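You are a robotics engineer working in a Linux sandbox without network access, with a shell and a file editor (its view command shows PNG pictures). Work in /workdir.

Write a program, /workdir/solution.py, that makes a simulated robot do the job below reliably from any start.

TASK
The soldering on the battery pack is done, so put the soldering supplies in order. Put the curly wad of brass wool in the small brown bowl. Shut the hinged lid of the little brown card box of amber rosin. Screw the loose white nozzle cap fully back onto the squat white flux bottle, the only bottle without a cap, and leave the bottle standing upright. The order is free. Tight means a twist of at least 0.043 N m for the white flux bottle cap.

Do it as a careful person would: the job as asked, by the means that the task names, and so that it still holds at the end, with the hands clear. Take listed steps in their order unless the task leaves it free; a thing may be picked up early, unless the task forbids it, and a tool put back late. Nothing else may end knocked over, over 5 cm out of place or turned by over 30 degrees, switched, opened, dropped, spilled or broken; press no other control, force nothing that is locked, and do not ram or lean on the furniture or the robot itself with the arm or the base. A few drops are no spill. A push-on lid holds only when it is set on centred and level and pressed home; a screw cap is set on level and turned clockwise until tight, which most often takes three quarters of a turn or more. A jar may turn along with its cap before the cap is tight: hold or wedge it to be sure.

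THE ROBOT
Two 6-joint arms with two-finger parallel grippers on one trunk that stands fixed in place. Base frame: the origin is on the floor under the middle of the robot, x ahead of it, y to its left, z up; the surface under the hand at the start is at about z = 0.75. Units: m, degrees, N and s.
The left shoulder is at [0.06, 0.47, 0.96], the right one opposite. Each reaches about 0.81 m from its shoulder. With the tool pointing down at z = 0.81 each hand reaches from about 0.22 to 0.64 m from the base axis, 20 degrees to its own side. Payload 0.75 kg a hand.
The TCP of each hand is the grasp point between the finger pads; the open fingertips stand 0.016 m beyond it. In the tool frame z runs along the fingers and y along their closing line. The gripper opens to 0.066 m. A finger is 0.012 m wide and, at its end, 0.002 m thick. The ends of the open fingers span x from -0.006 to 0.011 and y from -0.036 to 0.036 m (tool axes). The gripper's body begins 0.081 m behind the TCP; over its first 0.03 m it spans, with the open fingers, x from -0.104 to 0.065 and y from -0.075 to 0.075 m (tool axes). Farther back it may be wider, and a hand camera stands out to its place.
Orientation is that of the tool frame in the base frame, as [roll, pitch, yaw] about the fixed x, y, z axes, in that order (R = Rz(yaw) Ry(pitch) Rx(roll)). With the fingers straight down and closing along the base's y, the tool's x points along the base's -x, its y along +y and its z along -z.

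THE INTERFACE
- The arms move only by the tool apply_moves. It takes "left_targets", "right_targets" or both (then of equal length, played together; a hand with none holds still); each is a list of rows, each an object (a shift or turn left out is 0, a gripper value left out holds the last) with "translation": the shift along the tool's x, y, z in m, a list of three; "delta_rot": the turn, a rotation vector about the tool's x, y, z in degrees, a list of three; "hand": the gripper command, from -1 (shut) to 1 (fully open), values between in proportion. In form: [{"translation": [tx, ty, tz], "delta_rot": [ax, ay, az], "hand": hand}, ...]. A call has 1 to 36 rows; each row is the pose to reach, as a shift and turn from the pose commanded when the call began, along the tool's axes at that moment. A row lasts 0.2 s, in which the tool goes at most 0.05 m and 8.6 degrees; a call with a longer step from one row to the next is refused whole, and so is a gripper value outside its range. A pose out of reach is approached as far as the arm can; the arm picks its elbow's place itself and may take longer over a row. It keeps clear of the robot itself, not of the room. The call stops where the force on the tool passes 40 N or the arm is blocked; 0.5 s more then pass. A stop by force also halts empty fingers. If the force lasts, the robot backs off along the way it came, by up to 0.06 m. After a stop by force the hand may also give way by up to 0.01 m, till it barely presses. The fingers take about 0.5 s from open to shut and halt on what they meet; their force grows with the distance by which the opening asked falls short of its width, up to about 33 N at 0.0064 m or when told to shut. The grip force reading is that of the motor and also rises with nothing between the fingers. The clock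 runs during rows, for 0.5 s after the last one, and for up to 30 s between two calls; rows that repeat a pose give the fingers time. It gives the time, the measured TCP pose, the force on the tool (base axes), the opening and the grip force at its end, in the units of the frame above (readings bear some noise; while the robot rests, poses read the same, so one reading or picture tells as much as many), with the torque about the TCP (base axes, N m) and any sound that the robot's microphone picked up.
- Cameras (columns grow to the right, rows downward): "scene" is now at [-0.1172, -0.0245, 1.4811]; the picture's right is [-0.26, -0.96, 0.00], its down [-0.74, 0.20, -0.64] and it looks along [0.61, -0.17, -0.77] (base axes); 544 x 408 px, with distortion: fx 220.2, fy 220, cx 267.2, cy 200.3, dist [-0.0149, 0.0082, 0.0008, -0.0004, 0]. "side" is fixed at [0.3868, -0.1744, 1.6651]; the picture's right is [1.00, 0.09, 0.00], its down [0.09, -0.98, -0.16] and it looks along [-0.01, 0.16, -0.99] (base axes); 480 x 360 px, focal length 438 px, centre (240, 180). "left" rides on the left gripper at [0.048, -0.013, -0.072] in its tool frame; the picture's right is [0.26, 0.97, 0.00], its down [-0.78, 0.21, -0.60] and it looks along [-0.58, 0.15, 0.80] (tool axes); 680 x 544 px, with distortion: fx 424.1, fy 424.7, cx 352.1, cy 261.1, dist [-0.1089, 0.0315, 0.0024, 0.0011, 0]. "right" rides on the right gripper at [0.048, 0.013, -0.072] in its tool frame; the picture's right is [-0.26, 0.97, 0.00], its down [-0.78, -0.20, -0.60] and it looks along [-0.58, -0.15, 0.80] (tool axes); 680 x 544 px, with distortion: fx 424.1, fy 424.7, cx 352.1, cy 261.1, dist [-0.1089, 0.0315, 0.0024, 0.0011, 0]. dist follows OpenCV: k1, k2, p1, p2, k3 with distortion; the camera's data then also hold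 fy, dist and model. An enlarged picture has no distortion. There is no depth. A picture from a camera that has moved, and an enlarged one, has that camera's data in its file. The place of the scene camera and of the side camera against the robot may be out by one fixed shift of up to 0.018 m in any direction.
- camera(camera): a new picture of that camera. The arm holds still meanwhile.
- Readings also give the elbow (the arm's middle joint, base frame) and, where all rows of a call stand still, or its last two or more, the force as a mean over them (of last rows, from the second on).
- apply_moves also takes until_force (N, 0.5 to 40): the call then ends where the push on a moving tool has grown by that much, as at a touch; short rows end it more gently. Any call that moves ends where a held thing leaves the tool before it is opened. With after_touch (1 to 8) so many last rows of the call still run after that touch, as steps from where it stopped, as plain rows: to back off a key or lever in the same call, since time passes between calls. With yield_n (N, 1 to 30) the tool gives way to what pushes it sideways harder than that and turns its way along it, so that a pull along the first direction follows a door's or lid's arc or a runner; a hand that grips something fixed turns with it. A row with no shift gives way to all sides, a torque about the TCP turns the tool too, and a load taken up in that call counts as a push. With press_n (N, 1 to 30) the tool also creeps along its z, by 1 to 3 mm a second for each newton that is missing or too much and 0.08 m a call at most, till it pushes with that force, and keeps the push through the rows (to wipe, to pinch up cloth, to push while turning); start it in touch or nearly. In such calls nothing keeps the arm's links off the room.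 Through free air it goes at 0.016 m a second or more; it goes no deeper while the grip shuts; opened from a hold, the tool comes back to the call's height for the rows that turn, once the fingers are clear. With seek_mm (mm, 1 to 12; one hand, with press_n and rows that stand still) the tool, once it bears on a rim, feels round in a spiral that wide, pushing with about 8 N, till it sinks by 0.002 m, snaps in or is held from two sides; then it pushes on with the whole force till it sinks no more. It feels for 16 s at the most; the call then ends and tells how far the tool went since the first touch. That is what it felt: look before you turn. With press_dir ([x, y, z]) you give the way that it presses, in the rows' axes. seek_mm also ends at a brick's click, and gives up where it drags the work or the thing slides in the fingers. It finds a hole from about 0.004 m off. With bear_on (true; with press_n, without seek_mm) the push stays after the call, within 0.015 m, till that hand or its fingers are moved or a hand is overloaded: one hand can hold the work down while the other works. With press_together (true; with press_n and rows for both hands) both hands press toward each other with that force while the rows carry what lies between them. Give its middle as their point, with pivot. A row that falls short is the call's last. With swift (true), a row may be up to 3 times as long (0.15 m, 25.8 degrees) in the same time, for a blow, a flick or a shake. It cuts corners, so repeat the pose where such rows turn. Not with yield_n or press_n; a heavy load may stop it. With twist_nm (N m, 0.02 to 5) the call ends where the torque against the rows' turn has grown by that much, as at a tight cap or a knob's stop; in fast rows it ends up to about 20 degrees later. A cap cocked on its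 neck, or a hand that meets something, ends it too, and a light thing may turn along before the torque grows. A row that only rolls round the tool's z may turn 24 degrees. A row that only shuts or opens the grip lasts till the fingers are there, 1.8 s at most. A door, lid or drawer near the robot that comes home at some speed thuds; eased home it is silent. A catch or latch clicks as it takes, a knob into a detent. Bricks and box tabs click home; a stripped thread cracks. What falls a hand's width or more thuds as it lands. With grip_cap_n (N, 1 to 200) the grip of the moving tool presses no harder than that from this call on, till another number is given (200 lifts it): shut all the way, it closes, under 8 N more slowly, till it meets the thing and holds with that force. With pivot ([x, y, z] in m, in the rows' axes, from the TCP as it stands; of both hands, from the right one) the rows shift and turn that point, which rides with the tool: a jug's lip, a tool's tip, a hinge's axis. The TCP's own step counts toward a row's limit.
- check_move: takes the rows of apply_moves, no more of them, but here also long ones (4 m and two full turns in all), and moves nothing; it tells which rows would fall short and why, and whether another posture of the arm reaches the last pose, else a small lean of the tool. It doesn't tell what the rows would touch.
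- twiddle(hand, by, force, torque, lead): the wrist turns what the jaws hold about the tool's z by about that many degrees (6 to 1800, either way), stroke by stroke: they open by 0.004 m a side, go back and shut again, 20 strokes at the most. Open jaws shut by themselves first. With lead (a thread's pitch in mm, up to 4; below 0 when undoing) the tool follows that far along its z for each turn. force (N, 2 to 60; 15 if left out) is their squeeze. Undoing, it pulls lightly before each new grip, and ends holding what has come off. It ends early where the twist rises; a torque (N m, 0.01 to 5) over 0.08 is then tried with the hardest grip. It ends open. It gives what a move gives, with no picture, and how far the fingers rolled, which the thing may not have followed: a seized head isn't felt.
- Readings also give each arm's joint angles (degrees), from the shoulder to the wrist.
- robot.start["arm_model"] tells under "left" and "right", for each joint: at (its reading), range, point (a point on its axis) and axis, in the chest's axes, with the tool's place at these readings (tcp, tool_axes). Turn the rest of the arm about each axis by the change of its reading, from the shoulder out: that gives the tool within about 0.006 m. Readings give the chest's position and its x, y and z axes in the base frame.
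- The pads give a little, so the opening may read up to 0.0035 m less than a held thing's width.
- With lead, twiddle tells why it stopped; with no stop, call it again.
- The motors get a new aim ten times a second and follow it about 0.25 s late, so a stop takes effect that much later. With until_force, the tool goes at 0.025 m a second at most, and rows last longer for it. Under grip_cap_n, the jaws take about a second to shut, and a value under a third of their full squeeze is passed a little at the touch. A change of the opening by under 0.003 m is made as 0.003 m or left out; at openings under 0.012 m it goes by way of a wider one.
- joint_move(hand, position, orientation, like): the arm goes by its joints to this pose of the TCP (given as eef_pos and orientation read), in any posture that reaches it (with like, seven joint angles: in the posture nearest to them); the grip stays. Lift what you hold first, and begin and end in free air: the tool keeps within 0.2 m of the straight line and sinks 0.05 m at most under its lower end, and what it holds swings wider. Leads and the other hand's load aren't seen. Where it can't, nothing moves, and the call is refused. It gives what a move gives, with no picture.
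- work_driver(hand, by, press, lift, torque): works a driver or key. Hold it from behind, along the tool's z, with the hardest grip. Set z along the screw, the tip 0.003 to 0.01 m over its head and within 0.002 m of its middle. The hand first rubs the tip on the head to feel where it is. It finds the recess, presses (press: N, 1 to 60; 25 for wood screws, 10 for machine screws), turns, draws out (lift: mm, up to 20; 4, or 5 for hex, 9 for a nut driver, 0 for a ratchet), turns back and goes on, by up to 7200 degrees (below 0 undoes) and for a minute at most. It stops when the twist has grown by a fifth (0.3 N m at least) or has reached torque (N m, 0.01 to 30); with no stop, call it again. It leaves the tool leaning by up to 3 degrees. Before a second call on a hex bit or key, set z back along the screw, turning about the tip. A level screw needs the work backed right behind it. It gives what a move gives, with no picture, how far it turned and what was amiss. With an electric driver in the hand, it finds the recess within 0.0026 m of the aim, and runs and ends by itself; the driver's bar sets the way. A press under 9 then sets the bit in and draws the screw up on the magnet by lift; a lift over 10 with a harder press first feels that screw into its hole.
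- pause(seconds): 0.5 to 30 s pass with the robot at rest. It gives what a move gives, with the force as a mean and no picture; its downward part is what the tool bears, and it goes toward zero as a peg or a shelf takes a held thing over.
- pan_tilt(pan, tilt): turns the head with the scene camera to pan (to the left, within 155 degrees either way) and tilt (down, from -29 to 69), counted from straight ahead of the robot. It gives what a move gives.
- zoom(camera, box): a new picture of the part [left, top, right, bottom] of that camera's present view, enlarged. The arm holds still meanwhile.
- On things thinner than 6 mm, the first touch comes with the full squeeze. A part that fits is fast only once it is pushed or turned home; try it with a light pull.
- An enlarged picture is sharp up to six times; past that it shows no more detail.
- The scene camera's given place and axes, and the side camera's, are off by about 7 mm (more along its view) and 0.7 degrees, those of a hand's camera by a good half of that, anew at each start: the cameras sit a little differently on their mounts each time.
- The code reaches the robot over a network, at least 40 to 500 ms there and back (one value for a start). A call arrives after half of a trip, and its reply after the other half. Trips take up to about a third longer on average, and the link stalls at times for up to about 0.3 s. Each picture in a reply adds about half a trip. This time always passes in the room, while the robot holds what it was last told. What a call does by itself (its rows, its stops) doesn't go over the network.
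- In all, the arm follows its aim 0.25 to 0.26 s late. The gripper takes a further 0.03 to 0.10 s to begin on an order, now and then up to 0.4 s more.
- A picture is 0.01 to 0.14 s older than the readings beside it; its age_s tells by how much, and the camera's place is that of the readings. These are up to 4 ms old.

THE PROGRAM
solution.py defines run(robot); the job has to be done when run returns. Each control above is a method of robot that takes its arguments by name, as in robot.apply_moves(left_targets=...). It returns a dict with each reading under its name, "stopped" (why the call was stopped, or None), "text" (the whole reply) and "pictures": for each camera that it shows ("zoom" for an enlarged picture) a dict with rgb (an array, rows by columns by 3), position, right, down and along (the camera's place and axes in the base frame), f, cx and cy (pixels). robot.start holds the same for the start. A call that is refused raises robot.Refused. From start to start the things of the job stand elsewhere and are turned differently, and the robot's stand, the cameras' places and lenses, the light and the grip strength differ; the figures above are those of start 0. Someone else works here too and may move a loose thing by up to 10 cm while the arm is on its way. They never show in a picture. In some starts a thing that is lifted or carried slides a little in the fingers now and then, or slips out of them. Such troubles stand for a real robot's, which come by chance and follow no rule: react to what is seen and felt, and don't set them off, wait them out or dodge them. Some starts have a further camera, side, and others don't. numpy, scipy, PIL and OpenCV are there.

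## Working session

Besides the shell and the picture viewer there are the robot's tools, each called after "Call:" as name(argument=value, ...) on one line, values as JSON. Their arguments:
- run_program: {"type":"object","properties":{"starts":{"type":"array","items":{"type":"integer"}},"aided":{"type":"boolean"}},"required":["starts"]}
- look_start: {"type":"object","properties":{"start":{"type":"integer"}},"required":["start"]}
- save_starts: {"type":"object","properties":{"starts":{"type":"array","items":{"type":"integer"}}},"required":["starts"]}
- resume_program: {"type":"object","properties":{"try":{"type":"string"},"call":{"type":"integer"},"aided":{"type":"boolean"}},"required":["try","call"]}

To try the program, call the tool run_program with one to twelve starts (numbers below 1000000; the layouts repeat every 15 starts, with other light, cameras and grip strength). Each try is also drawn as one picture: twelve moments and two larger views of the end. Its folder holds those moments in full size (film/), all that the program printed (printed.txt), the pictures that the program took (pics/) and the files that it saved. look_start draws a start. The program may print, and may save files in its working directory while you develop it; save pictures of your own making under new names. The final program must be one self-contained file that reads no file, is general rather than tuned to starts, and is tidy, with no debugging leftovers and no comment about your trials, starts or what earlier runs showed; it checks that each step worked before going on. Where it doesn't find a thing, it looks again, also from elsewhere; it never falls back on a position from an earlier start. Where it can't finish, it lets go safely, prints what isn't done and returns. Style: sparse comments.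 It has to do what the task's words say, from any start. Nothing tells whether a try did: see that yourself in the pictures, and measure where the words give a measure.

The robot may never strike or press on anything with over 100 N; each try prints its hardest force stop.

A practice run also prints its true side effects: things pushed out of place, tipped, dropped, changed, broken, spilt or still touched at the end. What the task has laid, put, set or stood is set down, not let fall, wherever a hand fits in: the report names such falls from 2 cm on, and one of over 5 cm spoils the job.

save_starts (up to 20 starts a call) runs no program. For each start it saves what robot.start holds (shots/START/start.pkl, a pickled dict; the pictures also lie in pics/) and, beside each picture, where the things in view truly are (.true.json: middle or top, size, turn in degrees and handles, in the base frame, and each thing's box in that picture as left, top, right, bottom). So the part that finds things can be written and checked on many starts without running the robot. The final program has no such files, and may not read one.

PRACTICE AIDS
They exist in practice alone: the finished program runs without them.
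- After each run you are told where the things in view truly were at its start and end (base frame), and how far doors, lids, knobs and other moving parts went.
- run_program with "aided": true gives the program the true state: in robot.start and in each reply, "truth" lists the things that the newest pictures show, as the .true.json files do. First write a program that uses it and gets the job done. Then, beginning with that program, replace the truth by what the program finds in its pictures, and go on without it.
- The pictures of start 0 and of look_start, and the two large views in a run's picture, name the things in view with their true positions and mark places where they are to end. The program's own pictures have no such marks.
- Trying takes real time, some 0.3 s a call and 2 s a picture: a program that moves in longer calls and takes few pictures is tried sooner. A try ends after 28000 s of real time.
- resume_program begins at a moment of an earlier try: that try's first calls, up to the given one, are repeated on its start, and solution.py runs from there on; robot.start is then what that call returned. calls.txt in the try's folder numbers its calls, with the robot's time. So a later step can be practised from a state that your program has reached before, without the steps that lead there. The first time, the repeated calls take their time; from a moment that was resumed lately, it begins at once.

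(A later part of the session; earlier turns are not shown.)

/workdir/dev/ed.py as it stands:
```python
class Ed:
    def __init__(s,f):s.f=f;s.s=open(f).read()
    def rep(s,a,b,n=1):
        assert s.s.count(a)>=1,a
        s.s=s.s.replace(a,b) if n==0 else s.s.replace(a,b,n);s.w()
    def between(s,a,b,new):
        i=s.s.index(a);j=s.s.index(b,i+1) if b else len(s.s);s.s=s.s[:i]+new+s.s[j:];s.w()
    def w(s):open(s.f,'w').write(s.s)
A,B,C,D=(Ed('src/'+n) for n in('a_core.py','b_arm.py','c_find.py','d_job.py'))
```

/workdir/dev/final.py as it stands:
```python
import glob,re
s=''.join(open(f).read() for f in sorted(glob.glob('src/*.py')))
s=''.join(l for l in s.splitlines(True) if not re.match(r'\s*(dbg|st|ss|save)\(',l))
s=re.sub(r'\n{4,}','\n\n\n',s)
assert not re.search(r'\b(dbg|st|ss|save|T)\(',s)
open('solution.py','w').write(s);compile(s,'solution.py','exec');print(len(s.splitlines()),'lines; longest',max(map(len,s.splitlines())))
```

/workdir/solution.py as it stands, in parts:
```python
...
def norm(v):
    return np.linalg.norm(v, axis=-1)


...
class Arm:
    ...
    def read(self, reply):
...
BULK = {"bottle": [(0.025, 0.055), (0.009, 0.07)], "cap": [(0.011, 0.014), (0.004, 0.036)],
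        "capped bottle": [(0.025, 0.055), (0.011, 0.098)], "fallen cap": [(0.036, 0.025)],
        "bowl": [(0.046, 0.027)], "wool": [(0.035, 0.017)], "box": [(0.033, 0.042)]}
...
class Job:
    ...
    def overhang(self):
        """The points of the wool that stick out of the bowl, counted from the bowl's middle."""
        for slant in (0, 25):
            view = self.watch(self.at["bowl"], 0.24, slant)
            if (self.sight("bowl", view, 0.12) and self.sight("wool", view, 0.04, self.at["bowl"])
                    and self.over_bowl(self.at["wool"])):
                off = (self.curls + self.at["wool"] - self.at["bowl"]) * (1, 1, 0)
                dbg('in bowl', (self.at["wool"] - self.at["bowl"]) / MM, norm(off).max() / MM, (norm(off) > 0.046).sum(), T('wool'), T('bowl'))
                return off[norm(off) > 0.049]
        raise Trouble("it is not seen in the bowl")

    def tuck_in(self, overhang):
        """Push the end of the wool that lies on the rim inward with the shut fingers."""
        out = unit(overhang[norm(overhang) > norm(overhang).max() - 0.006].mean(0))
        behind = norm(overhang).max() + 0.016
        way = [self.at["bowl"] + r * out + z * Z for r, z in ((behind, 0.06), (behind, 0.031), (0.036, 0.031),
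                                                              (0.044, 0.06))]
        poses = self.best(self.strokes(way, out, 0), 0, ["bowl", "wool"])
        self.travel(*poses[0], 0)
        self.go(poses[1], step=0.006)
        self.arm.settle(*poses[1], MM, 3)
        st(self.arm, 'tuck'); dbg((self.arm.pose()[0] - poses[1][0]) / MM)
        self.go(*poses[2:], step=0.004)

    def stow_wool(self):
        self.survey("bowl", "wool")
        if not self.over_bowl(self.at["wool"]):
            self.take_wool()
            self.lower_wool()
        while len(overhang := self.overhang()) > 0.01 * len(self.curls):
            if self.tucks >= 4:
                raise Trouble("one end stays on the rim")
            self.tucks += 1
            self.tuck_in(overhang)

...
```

View /workdir/view/a.png

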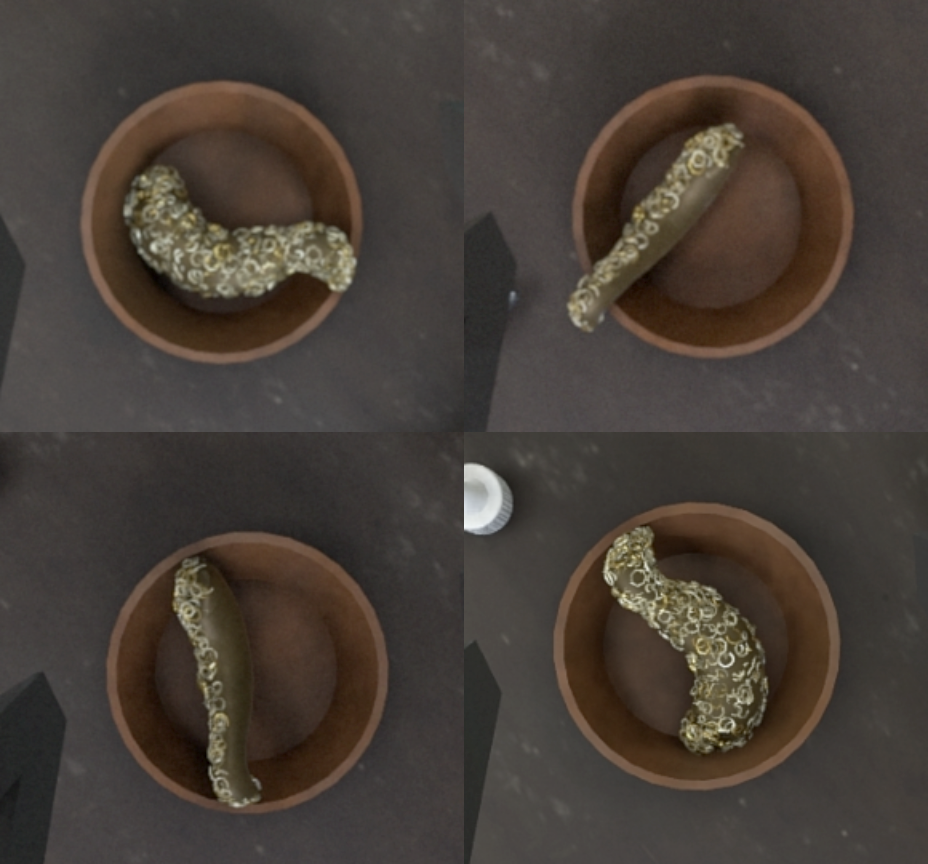

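```bash
cd /workdir && python3 - <<'E'
exec(open('dev/ed.py').read())
D.rep('return off[norm(off) > 0.049]','return off[norm(off) > BULK["bowl"][0][0]]')
D.rep('> 0.01 * len(self.curls):','> 0.01 * (1 + self.tucks) * len(self.curls):')
D.rep('''        way = [self.at["bowl"] + r * out + z * Z for r, z in ((behind, 0.06), (behind, 0.031), (0.036, 0.031),
                                                              (0.044, 0.06))]
''','''        way = [self.at["bowl"] + r * out + z * Z
               for r, z in ((behind, 0.06), (behind, 0.031), (0.036, 0.031), (0.044, 0.06))]
''')
E
python3 dev/final.py; wc -l solution.py; awk 'length>120' solution.py | wc -l; grep -n "dbg\|st(arm\|ss(arm\| T(\|open(\|truth" solution.py; python3 -m pyflakes solution.py 2>&1 | head; sed -n 1,240p solution.py
```

```text
1338 lines; longest 118
1338 solution.py
0
python3.13: No module named pyflakes
"""Tidy the soldering supplies: wool into the bowl, rosin box shut, flux bottle capped."""
from contextlib import suppress
from dataclasses import dataclass
from itertools import product

import cv2
import numpy as np
from scipy.spatial.transform import Rotation

MM = 1e-3
DEG = np.pi / 180
TABLE = 0.75
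X, Y, Z = np.eye(3)
JAW = 0.066
TIP = 0.016
TIGHT = 0.043

# Turned bodies as (radius, height) profiles.
BOTTLE = np.array([(21, 0), (24.6, 3.5), (24.7, 45.4), (19.4, 53.8), (8.1, 57.3), (8.1, 70)]) * MM
CAP = np.array([(10.62, 0), (10.62, 12.8), (4.8, 12.8), (1.55, 35.8)]) * MM
NECK, SEATED, HOME = 0.07, 0.063, 0.059  # heights of the cap's rim on the bottle
DIP = 21.5 * DEG  # the slope of a fallen cap that rests on its nozzle
# Half the rosin box across and along its hinge, and its height.
BOX = np.array([13.6, 23.4, 14.3]) * MM
# The wool from above as a chain of discs (x, y, radius), along and across its length.
WOOL = np.array([(-37.5, 0.5, 4.5), (-33.5, -6, 7.5), (-21, -3, 7), (-10, 4, 9.5), (4.5, 6.5, 11.5),
                 (18.5, 1, 12.5), (24.5, -8, 10.5)]) * MM


class Trouble(Exception):
    """A step did not work out."""


def unit(v):
    v = np.asarray(v, float)
    return v / np.maximum(np.linalg.norm(v, axis=-1, keepdims=True), 1e-12)


def norm(v):
    return np.linalg.norm(v, axis=-1)


def turn(v):
    return cv2.Rodrigues(np.asarray(v, float))[0]


def turn_of(R):
    return Rotation.from_matrix(R).as_rotvec()


def angle(a, b):
    return np.arccos(np.clip(unit(a) @ unit(b), -1, 1))


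def align(a, b):
    """The least rotation that takes direction a to b."""
    return turn(unit(np.cross(a, b) + 1e-9 * Y) * angle(a, b))


def heading(a):
    return np.array([np.cos(a), np.sin(a), 0.0])


def level(p, z=0.0):
    return np.array([p[0], p[1], z])


def sample(img, uv):
    return cv2.remap(img, uv.astype(np.float32), None, cv2.INTER_LINEAR, borderMode=cv2.BORDER_REPLICATE)


def blur(img, sigma):
    return cv2.GaussianBlur(img, (0, 0), sigma)


def grid(half, step):
    k = np.arange(-round(half / step), round(half / step) + 1) * step
    return np.stack(np.meshgrid(k, k, [0]), -1)[:, :, 0]


def capped(rim):
    return np.vstack([BOTTLE[:-1], (BOTTLE[-1, 0], rim), CAP + (0, rim)])


class View:
    """A picture with its camera; R holds the camera's right, down and along as columns."""

    def __init__(self, pic):
        self.rgb = blur(pic["rgb"].astype(np.float32), 0.7)
        self.white = self.rgb.min(2)
        self.clear = np.ones(self.white.shape, np.uint8)
        self.p = np.array(pic["position"], float)
        self.R = Rotation.from_matrix(np.array([pic["right"], pic["down"], pic["along"]]).T).as_matrix()
        self.K = np.array([[pic["f"], 0, pic["cx"]], [0, pic.get("fy", pic["f"]), pic["cy"]], [0, 0, 1.0]])
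        self.dist = np.array(pic.get("dist", np.zeros(5)), float)

    def project(self, P):
        q = (np.asarray(P) - self.p) @ self.R
        z = np.maximum(q[..., 2], 1e-4)
        x, y = q[..., 0] / z, q[..., 1] / z
        k1, k2, p1, p2 = self.dist[:4]
        r2 = np.minimum(x * x + y * y, 2)
        g = 1 + k1 * r2 + k2 * r2 * r2 + np.clip(2 * p1 * y + 2 * p2 * x, -0.02, 0.02)
        return np.stack([(x * g + p2 * r2) * self.K[0, 0] + self.K[0, 2],
                         (y * g + p1 * r2) * self.K[1, 1] + self.K[1, 2]], -1)

    def pixel(self, P):
        """The size of one pixel at P."""
        return norm(P - self.p) / self.K[0, 0]

    def pick(self, img, uv):
        h, w = self.white.shape
        return img[np.clip(uv[..., 1] + 0.5, 0, h - 1).astype(int), np.clip(uv[..., 0] + 0.5, 0, w - 1).astype(int)]

    def from_above(self, centre, radius, z):
        """The plane at height z in 1 mm cells: their places, colours and whether they are seen."""
        P = grid(radius, MM) + level(centre, z)
        uv = self.project(P)
        return P, sample(self.rgb, uv), self.sees(uv)

    def cover(self, P):
        """The pixels behind the convex hull of some points."""
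        hull = cv2.convexHull(np.round(self.project(P)).astype(np.int32))
        return cv2.fillConvexPoly(np.zeros_like(self.clear), hull, 1)

    def hide(self, P):
        self.clear &= 1 - cv2.dilate(self.cover(P), np.ones((7, 7), np.uint8))

    def sees(self, uv):
        h, w = self.white.shape
        return (uv > 2).all(-1) & (uv < (w - 3, h - 3)).all(-1) & (self.pick(self.clear, uv) > 0)


def misses(profile, eye, rays):
    """Which rays from the eye pass a turned body by, in the body's frame."""
    slope = rays[:, :2] / np.where(abs(rays[:, 2:]) < 1e-6, 1e-6, rays[:, 2:])
    free = np.ones(len(rays), bool)
    for (r0, z0), (r1, z1) in zip(profile, profile[1:]):
        if z1 > z0:
            a, b, dr = eye[:2] + slope * (z0 - eye[2]), slope * (z1 - z0), r1 - r0
            nearest = np.clip((r0 * dr - (a * b).sum(1)) / np.maximum((b * b).sum(1) - dr * dr, 1e-14), 0, 1)
            free &= (norm(a) > r0) & (norm(a + b) > r1) & (norm(a + b * nearest[:, None]) > r0 + dr * nearest)
    return free


def outline(profile, p, R, eye, step):
    """Points and outward normals of a turned body's silhouette."""
    e = (eye - p) @ R
    facing = np.arctan2(e[1], e[0])
    P, T = [], []
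    for r, z in profile:
        a = facing + np.linspace(0, 2 * np.pi, max(8, int(2 * np.pi * r / step)), endpoint=False)
        P.append(np.c_[r * np.cos(a), r * np.sin(a), z + 0 * a])
        T.append(np.c_[-np.sin(a), np.cos(a), 0 * a])
    for (r0, z0), (r1, z1) in zip(profile, profile[1:]):
        k = (r0 + (r1 - r0) * (e[2] - z0) / max(z1 - z0, 1e-9)) / max(norm(e[:2]), 1e-9)
        if abs(k) < 1:
            for a in (facing + np.arccos(k), facing - np.arccos(k)):
                A, B = r0 * heading(a) + z0 * Z, r1 * heading(a) + z1 * Z
                n = max(1, int(norm(np.cross(B - A, unit(A - e))) / step))
                P.append(A + (np.arange(n)[:, None] + 0.5) / n * (B - A))
                T.append(np.tile(B - A, (n, 1)))
    P = np.vstack(P)
    N = unit(np.cross(np.vstack(T), P - e))
    ahead, behind = misses(profile, e, P + 5e-5 * N - e), misses(profile, e, P - 5e-5 * N - e)
    N[behind] *= -1
    return P[ahead ^ behind] @ R.T + p, N[ahead ^ behind] @ R.T


def find_edges(view, img, P, N, reach, contrast, either):
    """How many pixels out along N the image steps down (or either way), and where it does so clearly."""
    uv = view.project(P)
    n = unit(view.project(P + 1e-4 * N) - uv)
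    s = np.arange(-reach - 3, reach + 3.01, 0.5)
    line = uv[:, None] + s[:, None] * n[:, None]
    val, seen = sample(img, line), view.sees(line)
    drop = np.atleast_3d(val[:, :-4] - val[:, 4:])
    drop = (abs(drop) if either else drop).max(2) * seen[:, :-4] * seen[:, 4:]
    s, i, near = s[2:-2], np.arange(len(P)), np.arange(-3, 4)
    k = np.argmax((drop * np.exp(-0.5 * (s / reach) ** 2))[:, 3:-3], 1) + 3
    peak = drop[i, k]
    w = np.maximum(drop[i[:, None], k[:, None] + near] - 0.4 * peak[:, None], 0) + 1e-9
    return s[k] + 0.5 * (w @ near) / w.sum(1), peak > contrast


@dataclass
class Fit:
    p: np.ndarray
    R: np.ndarray
    support: float = 0.0
    shown: float = 0.0
    cov: np.ndarray = None

    @property
    def axis(self):
        return self.R[:, 2]

    @property
    def score(self):
        return self.support * min(1, self.shown / 0.5)


def fit_edges(model, p0, R0, sigma, reach, axes=np.eye(3), either=0, rough=0.0, contrast=9):
    """Fit a pose so that the edges which model(p, R) lists lie on those of the pictures.

    sigma is the expected error of the first guess: shifts along, then turns about, the given axes.
    Edges are bright inside; once the search is no wider than either, dark ones count as well.
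    rough is how far the model itself may be off.
    """
    S = np.kron(np.eye(2), axes) / np.asarray(sigma)
    prior = S @ S.T
    p, R = np.array(p0, float), R0
    for r in np.round(np.r_[np.geomspace(reach, 2.5, 6), 2.5]):
        J, off, found, seen = [], [], [], []
        for view, img, P, N in model(p, R):
            o, ok = find_edges(view, img, P, N, r, contrast, r <= either)
            uv = view.project(P)
            gain = norm(view.project(P + 1e-4 * N) - uv) / 1e-4
            J.append(np.c_[N, np.cross(P - p, N)] * gain[:, None])
            off.append(o)
            found.append(ok)
            seen.append(view.sees(uv))
        J, off, found, seen = map(np.concatenate, (J, off, found, seen))
        x, d = np.r_[p - p0, turn_of(R @ R0.T)], np.zeros(6)
        for spread in (r / 2, r / 3, r / 4, r / 5):
            w = found / (1 + ((off - J @ d) / spread) ** 2) / (r / 3) ** 2
            info = J.T @ (J * w[:, None]) + prior
            d = np.linalg.solve(info, J.T @ (w * off) - prior @ x)
        p, R = p + d[:3], turn(d[3:]) @ R
    good = found & seen & (abs(off - J @ d) < np.maximum(0.8, rough * norm(J[:, :3])))
    return Fit(p, R, good.sum() / max(seen.sum(), 1), seen.mean(), np.linalg.inv(info))


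def fit_body(view, profile, p, R, sigma, reach=8, axes=np.eye(3), either=3):
    step = max(0.5 * MM, 2 * view.pixel(p))
    return fit_edges(lambda a, B: [(view, view.white, *outline(profile, a, B, view.p, step))],
                     p, R, sigma, reach, axes, either, 0.015 * profile[:, 0].max())


class Arm:
```

```bash
cd /workdir && sed -n 240,500p solution.py
```

```text
class Arm:
    """One arm, steered in joint space to make up for its friction and its joints' offsets."""

    # A joint rests while its aim is within DRAG of its angle plus SAG; it lands within SCATTER.
    SAG = np.array([0, -1.65, -0.4, 0, -0.1, 0]) * DEG
    DRAG = np.array([0.17, 1.27, 0.58, 0.2, 0.33, 0.2]) * DEG
    STIFFNESS = np.array([40, 178, 170, 50, 25, 10])
    SCATTER = np.array([0.05, 0.15, 0.2, 0.15, 0.2, 0.15]) * DEG

    def __init__(self, robot, side):
        self.robot, self.side = robot, side
        self.mirror = 1 if side == "right" else -1
        start = robot.start
        model = start["arm_model"][side]
        self.used = [i for i, a in enumerate(model["axis"]) if any(a)]
        self.zero = np.radians(model["at"])[self.used]
        self.limits = np.radians(model["range"])[self.used]
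        self.points = np.array(model["point"])[self.used] + start["chest position"]
        self.axes = unit(np.array(model["axis"])[self.used])
        self.shoulder = self.points[1]
        self.home = self.read_pose(start)
        self.offset = np.zeros(7)  # six joints, then the height of the stand
        self.mount = None
        self.read(start)
        shift = np.c_[self.forward(self.q)[2][:3], np.zeros(3)] / (4 * MM)
        self.doubt = np.linalg.inv(np.diag(np.r_[np.r_[2, 1.5, 2, 4, 3, 4] * DEG, 3 * MM] ** -2) + shift.T @ shift)
        self.aim = self.q.copy()
        self.adrift = True
        self.taught = False

    def read_pose(self, reply):
        return (np.array(reply[self.side + "_eef_pos"]),
                Rotation.from_euler("xyz", reply[self.side + "_orientation"], degrees=True).as_matrix())

    def read(self, reply):
        self.reply = reply
        self.width = reply[self.side + "_grip_width"]
        q = np.radians(reply[self.side + "_joint angles"])[self.used]
        p, R = self.read_pose(reply)
        a, B, J = self.forward(q)
        w = np.r_[[5.0] * 3, [1.0] * 3]
        J, e = J * w[:, None], np.r_[p - a, turn_of(R @ B.T)] * w
        self.q = q + np.linalg.solve(J.T @ J + 0.01 * np.eye(6), J.T @ e)

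    def forward(self, q):
        R, t, axes, points = np.eye(3), np.zeros(3), [], []
        for a, c, d in zip(self.axes, self.points, q - self.zero):
            axes.append(R @ a)
            points.append(R @ c + t)
            R = R @ turn(a * d)
            t = points[-1] - R @ c
        p = R @ self.home[0] + t
        return p, R @ self.home[1], np.vstack([np.cross(axes, p - np.array(points)).T, np.array(axes).T])

    def pose(self, q=None):
        p, R, _ = self.forward((self.q if q is None else q) + self.offset[:6])
        return p + self.offset[6] * Z, R

    def solve(self, p, R, q=None):
        """The joint readings at which the tool truly has this pose, or None."""
        q = (self.q if q is None else q) + self.offset[:6]
        for _ in range(25):
            a, B, J = self.forward(q)
            e = np.r_[p - self.offset[6] * Z - a, turn_of(R @ B.T)]
            if abs(e).max() < 2e-5:
                return q - self.offset[:6]
            d = np.linalg.solve(J.T @ J + 1e-5 * np.eye(6), J.T @ e)
            q = q + d / max(1, abs(d).max() / 0.4)
        return None

    def posture(self, p, R):
        """Like solve, but from afar: elbow up, wrist bent forward."""
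        u = self.outward(p - 0.2 * R[:, 2])
        q = np.r_[self.mirror * np.arctan2(u[1], u[0]), np.radians([35, 80, 0, 50, 0])]
        B = self.pose(q)[1]
        q[5] = self.mirror * turn_of(B.T @ align(R[:, 2], B[:, 2]) @ R)[2]
        q = self.solve(p, R, q)
        if q is not None and q[4] + self.offset[4] < 0:
            q = self.solve(p, R, q + (0, 0, 0, np.pi, -2 * (q[4] + self.offset[4]), np.pi))
        if q is None:
            raise Trouble("a pose is out of reach")
        return (q + np.pi) % (2 * np.pi) - np.pi

    def reach(self, P):
        return norm((P - self.shoulder)[..., :2])

    def outward(self, p):
        return unit(level(p - self.shoulder))

    def facing(self, p, tilt=0, swing=0, roll=0):
        """Fingers down over p, leaning outward by tilt degrees, the camera on the near side at no roll."""
        u = turn(swing * DEG * Z) @ self.outward(p)
        side = np.cross(Z, u)
        return turn(-tilt * DEG * side) @ np.column_stack([-u, side, -Z]) @ turn(roll * DEG * Z)

    def play(self, aims, width=None, **options):
        """Send joint aims as rows of tool poses."""
        steps, last = [], self.aim
        for q in aims:
            (a, A), (b, B) = self.forward(last)[:2], self.forward(q)[:2]
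            n = int(max(norm(b - a) / 0.04, max(norm(turn_of(B @ A.T)), *abs(q - last)) / (8 * DEG))) + 1
            steps += [last + (q - last) * k / n for k in range(1, n + 1)]
            last = q
        for i in range(0, len(steps), 21):
            a, A, _ = self.forward(self.aim)
            rows = []
            for q in steps[i:i + 21]:
                b, B, _ = self.forward(q)
                rows.append({"translation": ((b - a) @ A).tolist(), "delta_rot": (turn_of(A.T @ B) / DEG).tolist()})
                if width is not None:
                    rows[-1]["hand"] = float(np.clip(2 * width / JAW - 1, -1, 1))
            reply = self.robot.apply_moves(**{self.side + "_targets": rows}, **options)
            self.read(reply)
            self.aim = q
            if reply["stopped"] or "out of reach" in reply["text"]:
                self.aim, self.adrift = self.q.copy(), True
                return reply["stopped"] or "out of reach"
        return None

    def lead(self, step):
        return self.SAG + self.DRAG * np.tanh(step / (0.05 * DEG))

    def bearing(self, force):
        """The leads with which the tool presses down with that force."""
        return self.lead(np.eye(6)[1]) - self.forward(self.q)[2][2] * force / self.STIFFNESS

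    def track(self, path, **options):
        """Follow a joint path, each aim leading its joint by what friction asks."""
        return self.play(path + self.lead(np.diff([self.q, *path], axis=0)), **options)

    def line(self, poses, step, q=None):
        q = self.q if q is None else q
        (a, A), path = self.pose(q), []
        for b, B in poses:
            spin = turn_of(B @ A.T)
            n = int(max(norm(b - a), norm(spin) * 0.15) / step) + 1
            for k in range(1, n + 1):
                q = self.solve(a + (b - a) * k / n, turn(spin * k / n) @ A, q)
                if q is None:
                    raise Trouble("the way is out of reach")
                path.append(q)
            a, A = b, B
        return path

    def settle(self, p, R, tolerance=1.0 * MM, tries=8):
        """Nudge as few joints as will do until the fingertips are where this pose has them."""
        weight = np.r_[1, 1, 0.4, np.r_[0.3, 0.3, 0.1] * MM / DEG]
        extra = np.zeros(6)
        for _ in range(tries):
            a, A = self.pose()
            miss = np.r_[p + TIP * R[:, 2] - a - TIP * A[:, 2], turn_of(R @ A.T)] * weight
            if norm(miss) < tolerance:
                return
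            J = self.forward(self.q + self.offset[:6])[2]
            J[:3] += np.cross(J[3:].T, TIP * A[:, 2]).T
            J *= weight[:, None]
            options = []
            for used in list(product((0, 1), repeat=6))[1:]:
                step = np.linalg.lstsq(J * used, miss, rcond=None)[0]
                options.append((norm(miss - J @ step) ** 2 + 0.5 * ((J * used * self.SCATTER) ** 2).sum(), step))
            step = min(options, key=lambda o: o[0])[1]
            goal, moving = self.q + step, abs(step) > 1e-6
            self.play([goal + self.lead(step) + extra])
            extra += 0.4 * moving * np.clip(goal - self.q, -0.3 * DEG, 0.3 * DEG)

    def jump(self, q):
        """Go to a posture through free air; this also pins down the aim that rows count from."""
        p, R, _ = self.forward(q)
        like = np.zeros(7)
        like[self.used] = q / DEG
        reply = self.robot.joint_move(hand=self.side, position=p.tolist(), like=like.tolist(),
                                      orientation=Rotation.from_matrix(R).as_euler("xyz", degrees=True).tolist())
        self.read(reply)
        self.adrift = bool(reply["stopped"])
        self.aim = self.q.copy() if self.adrift else q

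    def grip(self, width, force=200):
        self.play([self.q + self.SAG])
        self.play([self.aim], width=width, grip_cap_n=force)

    def look(self):
        view = View(self.robot.camera(camera=self.side)["pictures"][self.side])
        if self.mount:
            view.p, view.R = self.mount
            for hull in finger_hulls(self.width):
                view.hide(hull)
            self.place(view)
        return view

    def place(self, view):
        p, R = self.pose()
        view.p, view.R = p + R @ self.mount[0], R @ self.mount[1]

    def find_mount(self):
        """Find where the camera sits on the hand from the fingers' outline at two openings."""
        shots = []
        for width in (0.036, JAW):
            self.grip(width)
            view = self.look()
            shots.append((view, self.width))
        p, R = self.read_pose(self.reply)
        eye, axes = (view.p - p) @ R, R.T @ view.R
        for view, _ in shots:
            view.p, view.R = eye, axes

        def model(a, B):
            return [(v, -v.white, *finger_edges(w, a, B, eye)) for v, w in shots]

        fit = fit_edges(model, np.zeros(3), np.eye(3), [5 * MM] * 3 + [0.1 * DEG] * 3, 60)
        fit = fit_edges(model, fit.p, fit.R, [5 * MM] * 3 + [0.5 * DEG] * 3, 12)
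        if fit.score > 0.7:
            self.mount = ((eye - fit.p) @ fit.R, fit.R.T @ axes)

    def learn(self, fit):
        """Correct the joint offsets so that a thing standing on the table comes out upright on it."""
        p, _, J = self.forward(self.q + self.offset[:6])
        H = np.c_[np.vstack([J[2] + np.cross(J[3:].T, fit.p - p)[:, 2], J[3], J[4]]), X]
        miss = np.r_[TABLE - fit.p[2], np.cross(fit.axis, Z)[:2]]
        noise = fit.cov[2:5, 2:5] + np.diag([0.6 * MM, 0.2 * DEG, 0.2 * DEG]) ** 2
        self.doubt += np.diag(np.r_[0, 0.03, 0.05, 0.1, 0.1, 0.1, 0.02] * DEG) ** 2
        gain = self.doubt @ H.T @ np.linalg.inv(H @ self.doubt @ H.T + noise)
        self.offset += gain @ miss
        self.doubt -= gain @ H @ self.doubt
        self.taught = True


def finger_edges(width, p, R, eye):
    """Points and outward normals on the straight edges that outline both fingers."""
    edges = [((-2.2, 0.2, 14.2), (-18.7, 4.8, -30.8), -X, 30),
             ((0.1, 0, 16), (6.6, 0, 16), -Y, 8),
             ((8.5, 2.6, 14.7), (12.9, 12.3, -7.4), X + Z, 30)]
    P, N = [], []
    for flip in ((1, 1, 1), (1, -1, 1)):
        for a, b, out, count in edges:
            a, b = (R @ ((np.array(c) * MM + width / 2 * Y) * flip) + p for c in (a, b))
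            n = unit(np.cross(b - a, a - eye))
            P.append(np.linspace(a, b, count))
            N.append(np.tile(n * np.sign(n @ R @ (out * flip)), (count, 1)))
    return np.vstack(P), np.vstack(N)


def hand_points(width, mirror):
    """Points over the outside of the fingers, then over the camera and the gripper's body."""
    edges = [((-2, 0, 16), (-20, 5, -34)), ((8, 0, 16), (19, 5, -34)), ((-2, 2.2, 16), (-18, 24, -34)),
             ((8, 2.2, 16), (19, 24, -34)), ((3, 2.2, 16), (0, 24, -34)), ((-18, 39, -35), (20, 39, -35))]
    finger = np.vstack([np.linspace(a, b, 8) for a, b in edges]) * MM + width / 2 * Y
    body = [*product((30, 48, 65), (-5, 13, 31), (-58,)), *product((-20, 20), range(-75, 76, 25), (-81,)),
            *product(range(-114, -30, 20), (-26, 0, 26), (-90,))]
    return np.vstack([finger, finger * (1, -1, 1)]), np.array(body) * (1, mirror, 1) * MM


def finger_hulls(width):
    blade = [(-1.7, 0, 16), (8.4, 0, 16), (8.4, 2.2, 16), (-24.4, 6.2, -46), (18.6, 24, -34), (-18.4, 24, -34),
             (-32.4, 8.5, -68), (23.6, 8, -50), (1.6, 24, -60)]
    root = [(x, y, z) for x in (-18.4, 20.1) for y, z in ((20, -30), (32, -31), (39, -37), (40, -50), (20, -55))]
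    return [(np.array(part) * MM + width / 2 * Y) * flip for part in (blade, root)
            for flip in ((1, 1, 1), (1, -1, 1))]


def spot_body(view, profile, centre, radius, R):
    """The likeliest place for a turned body in each cell near centre, with its contrast."""
```

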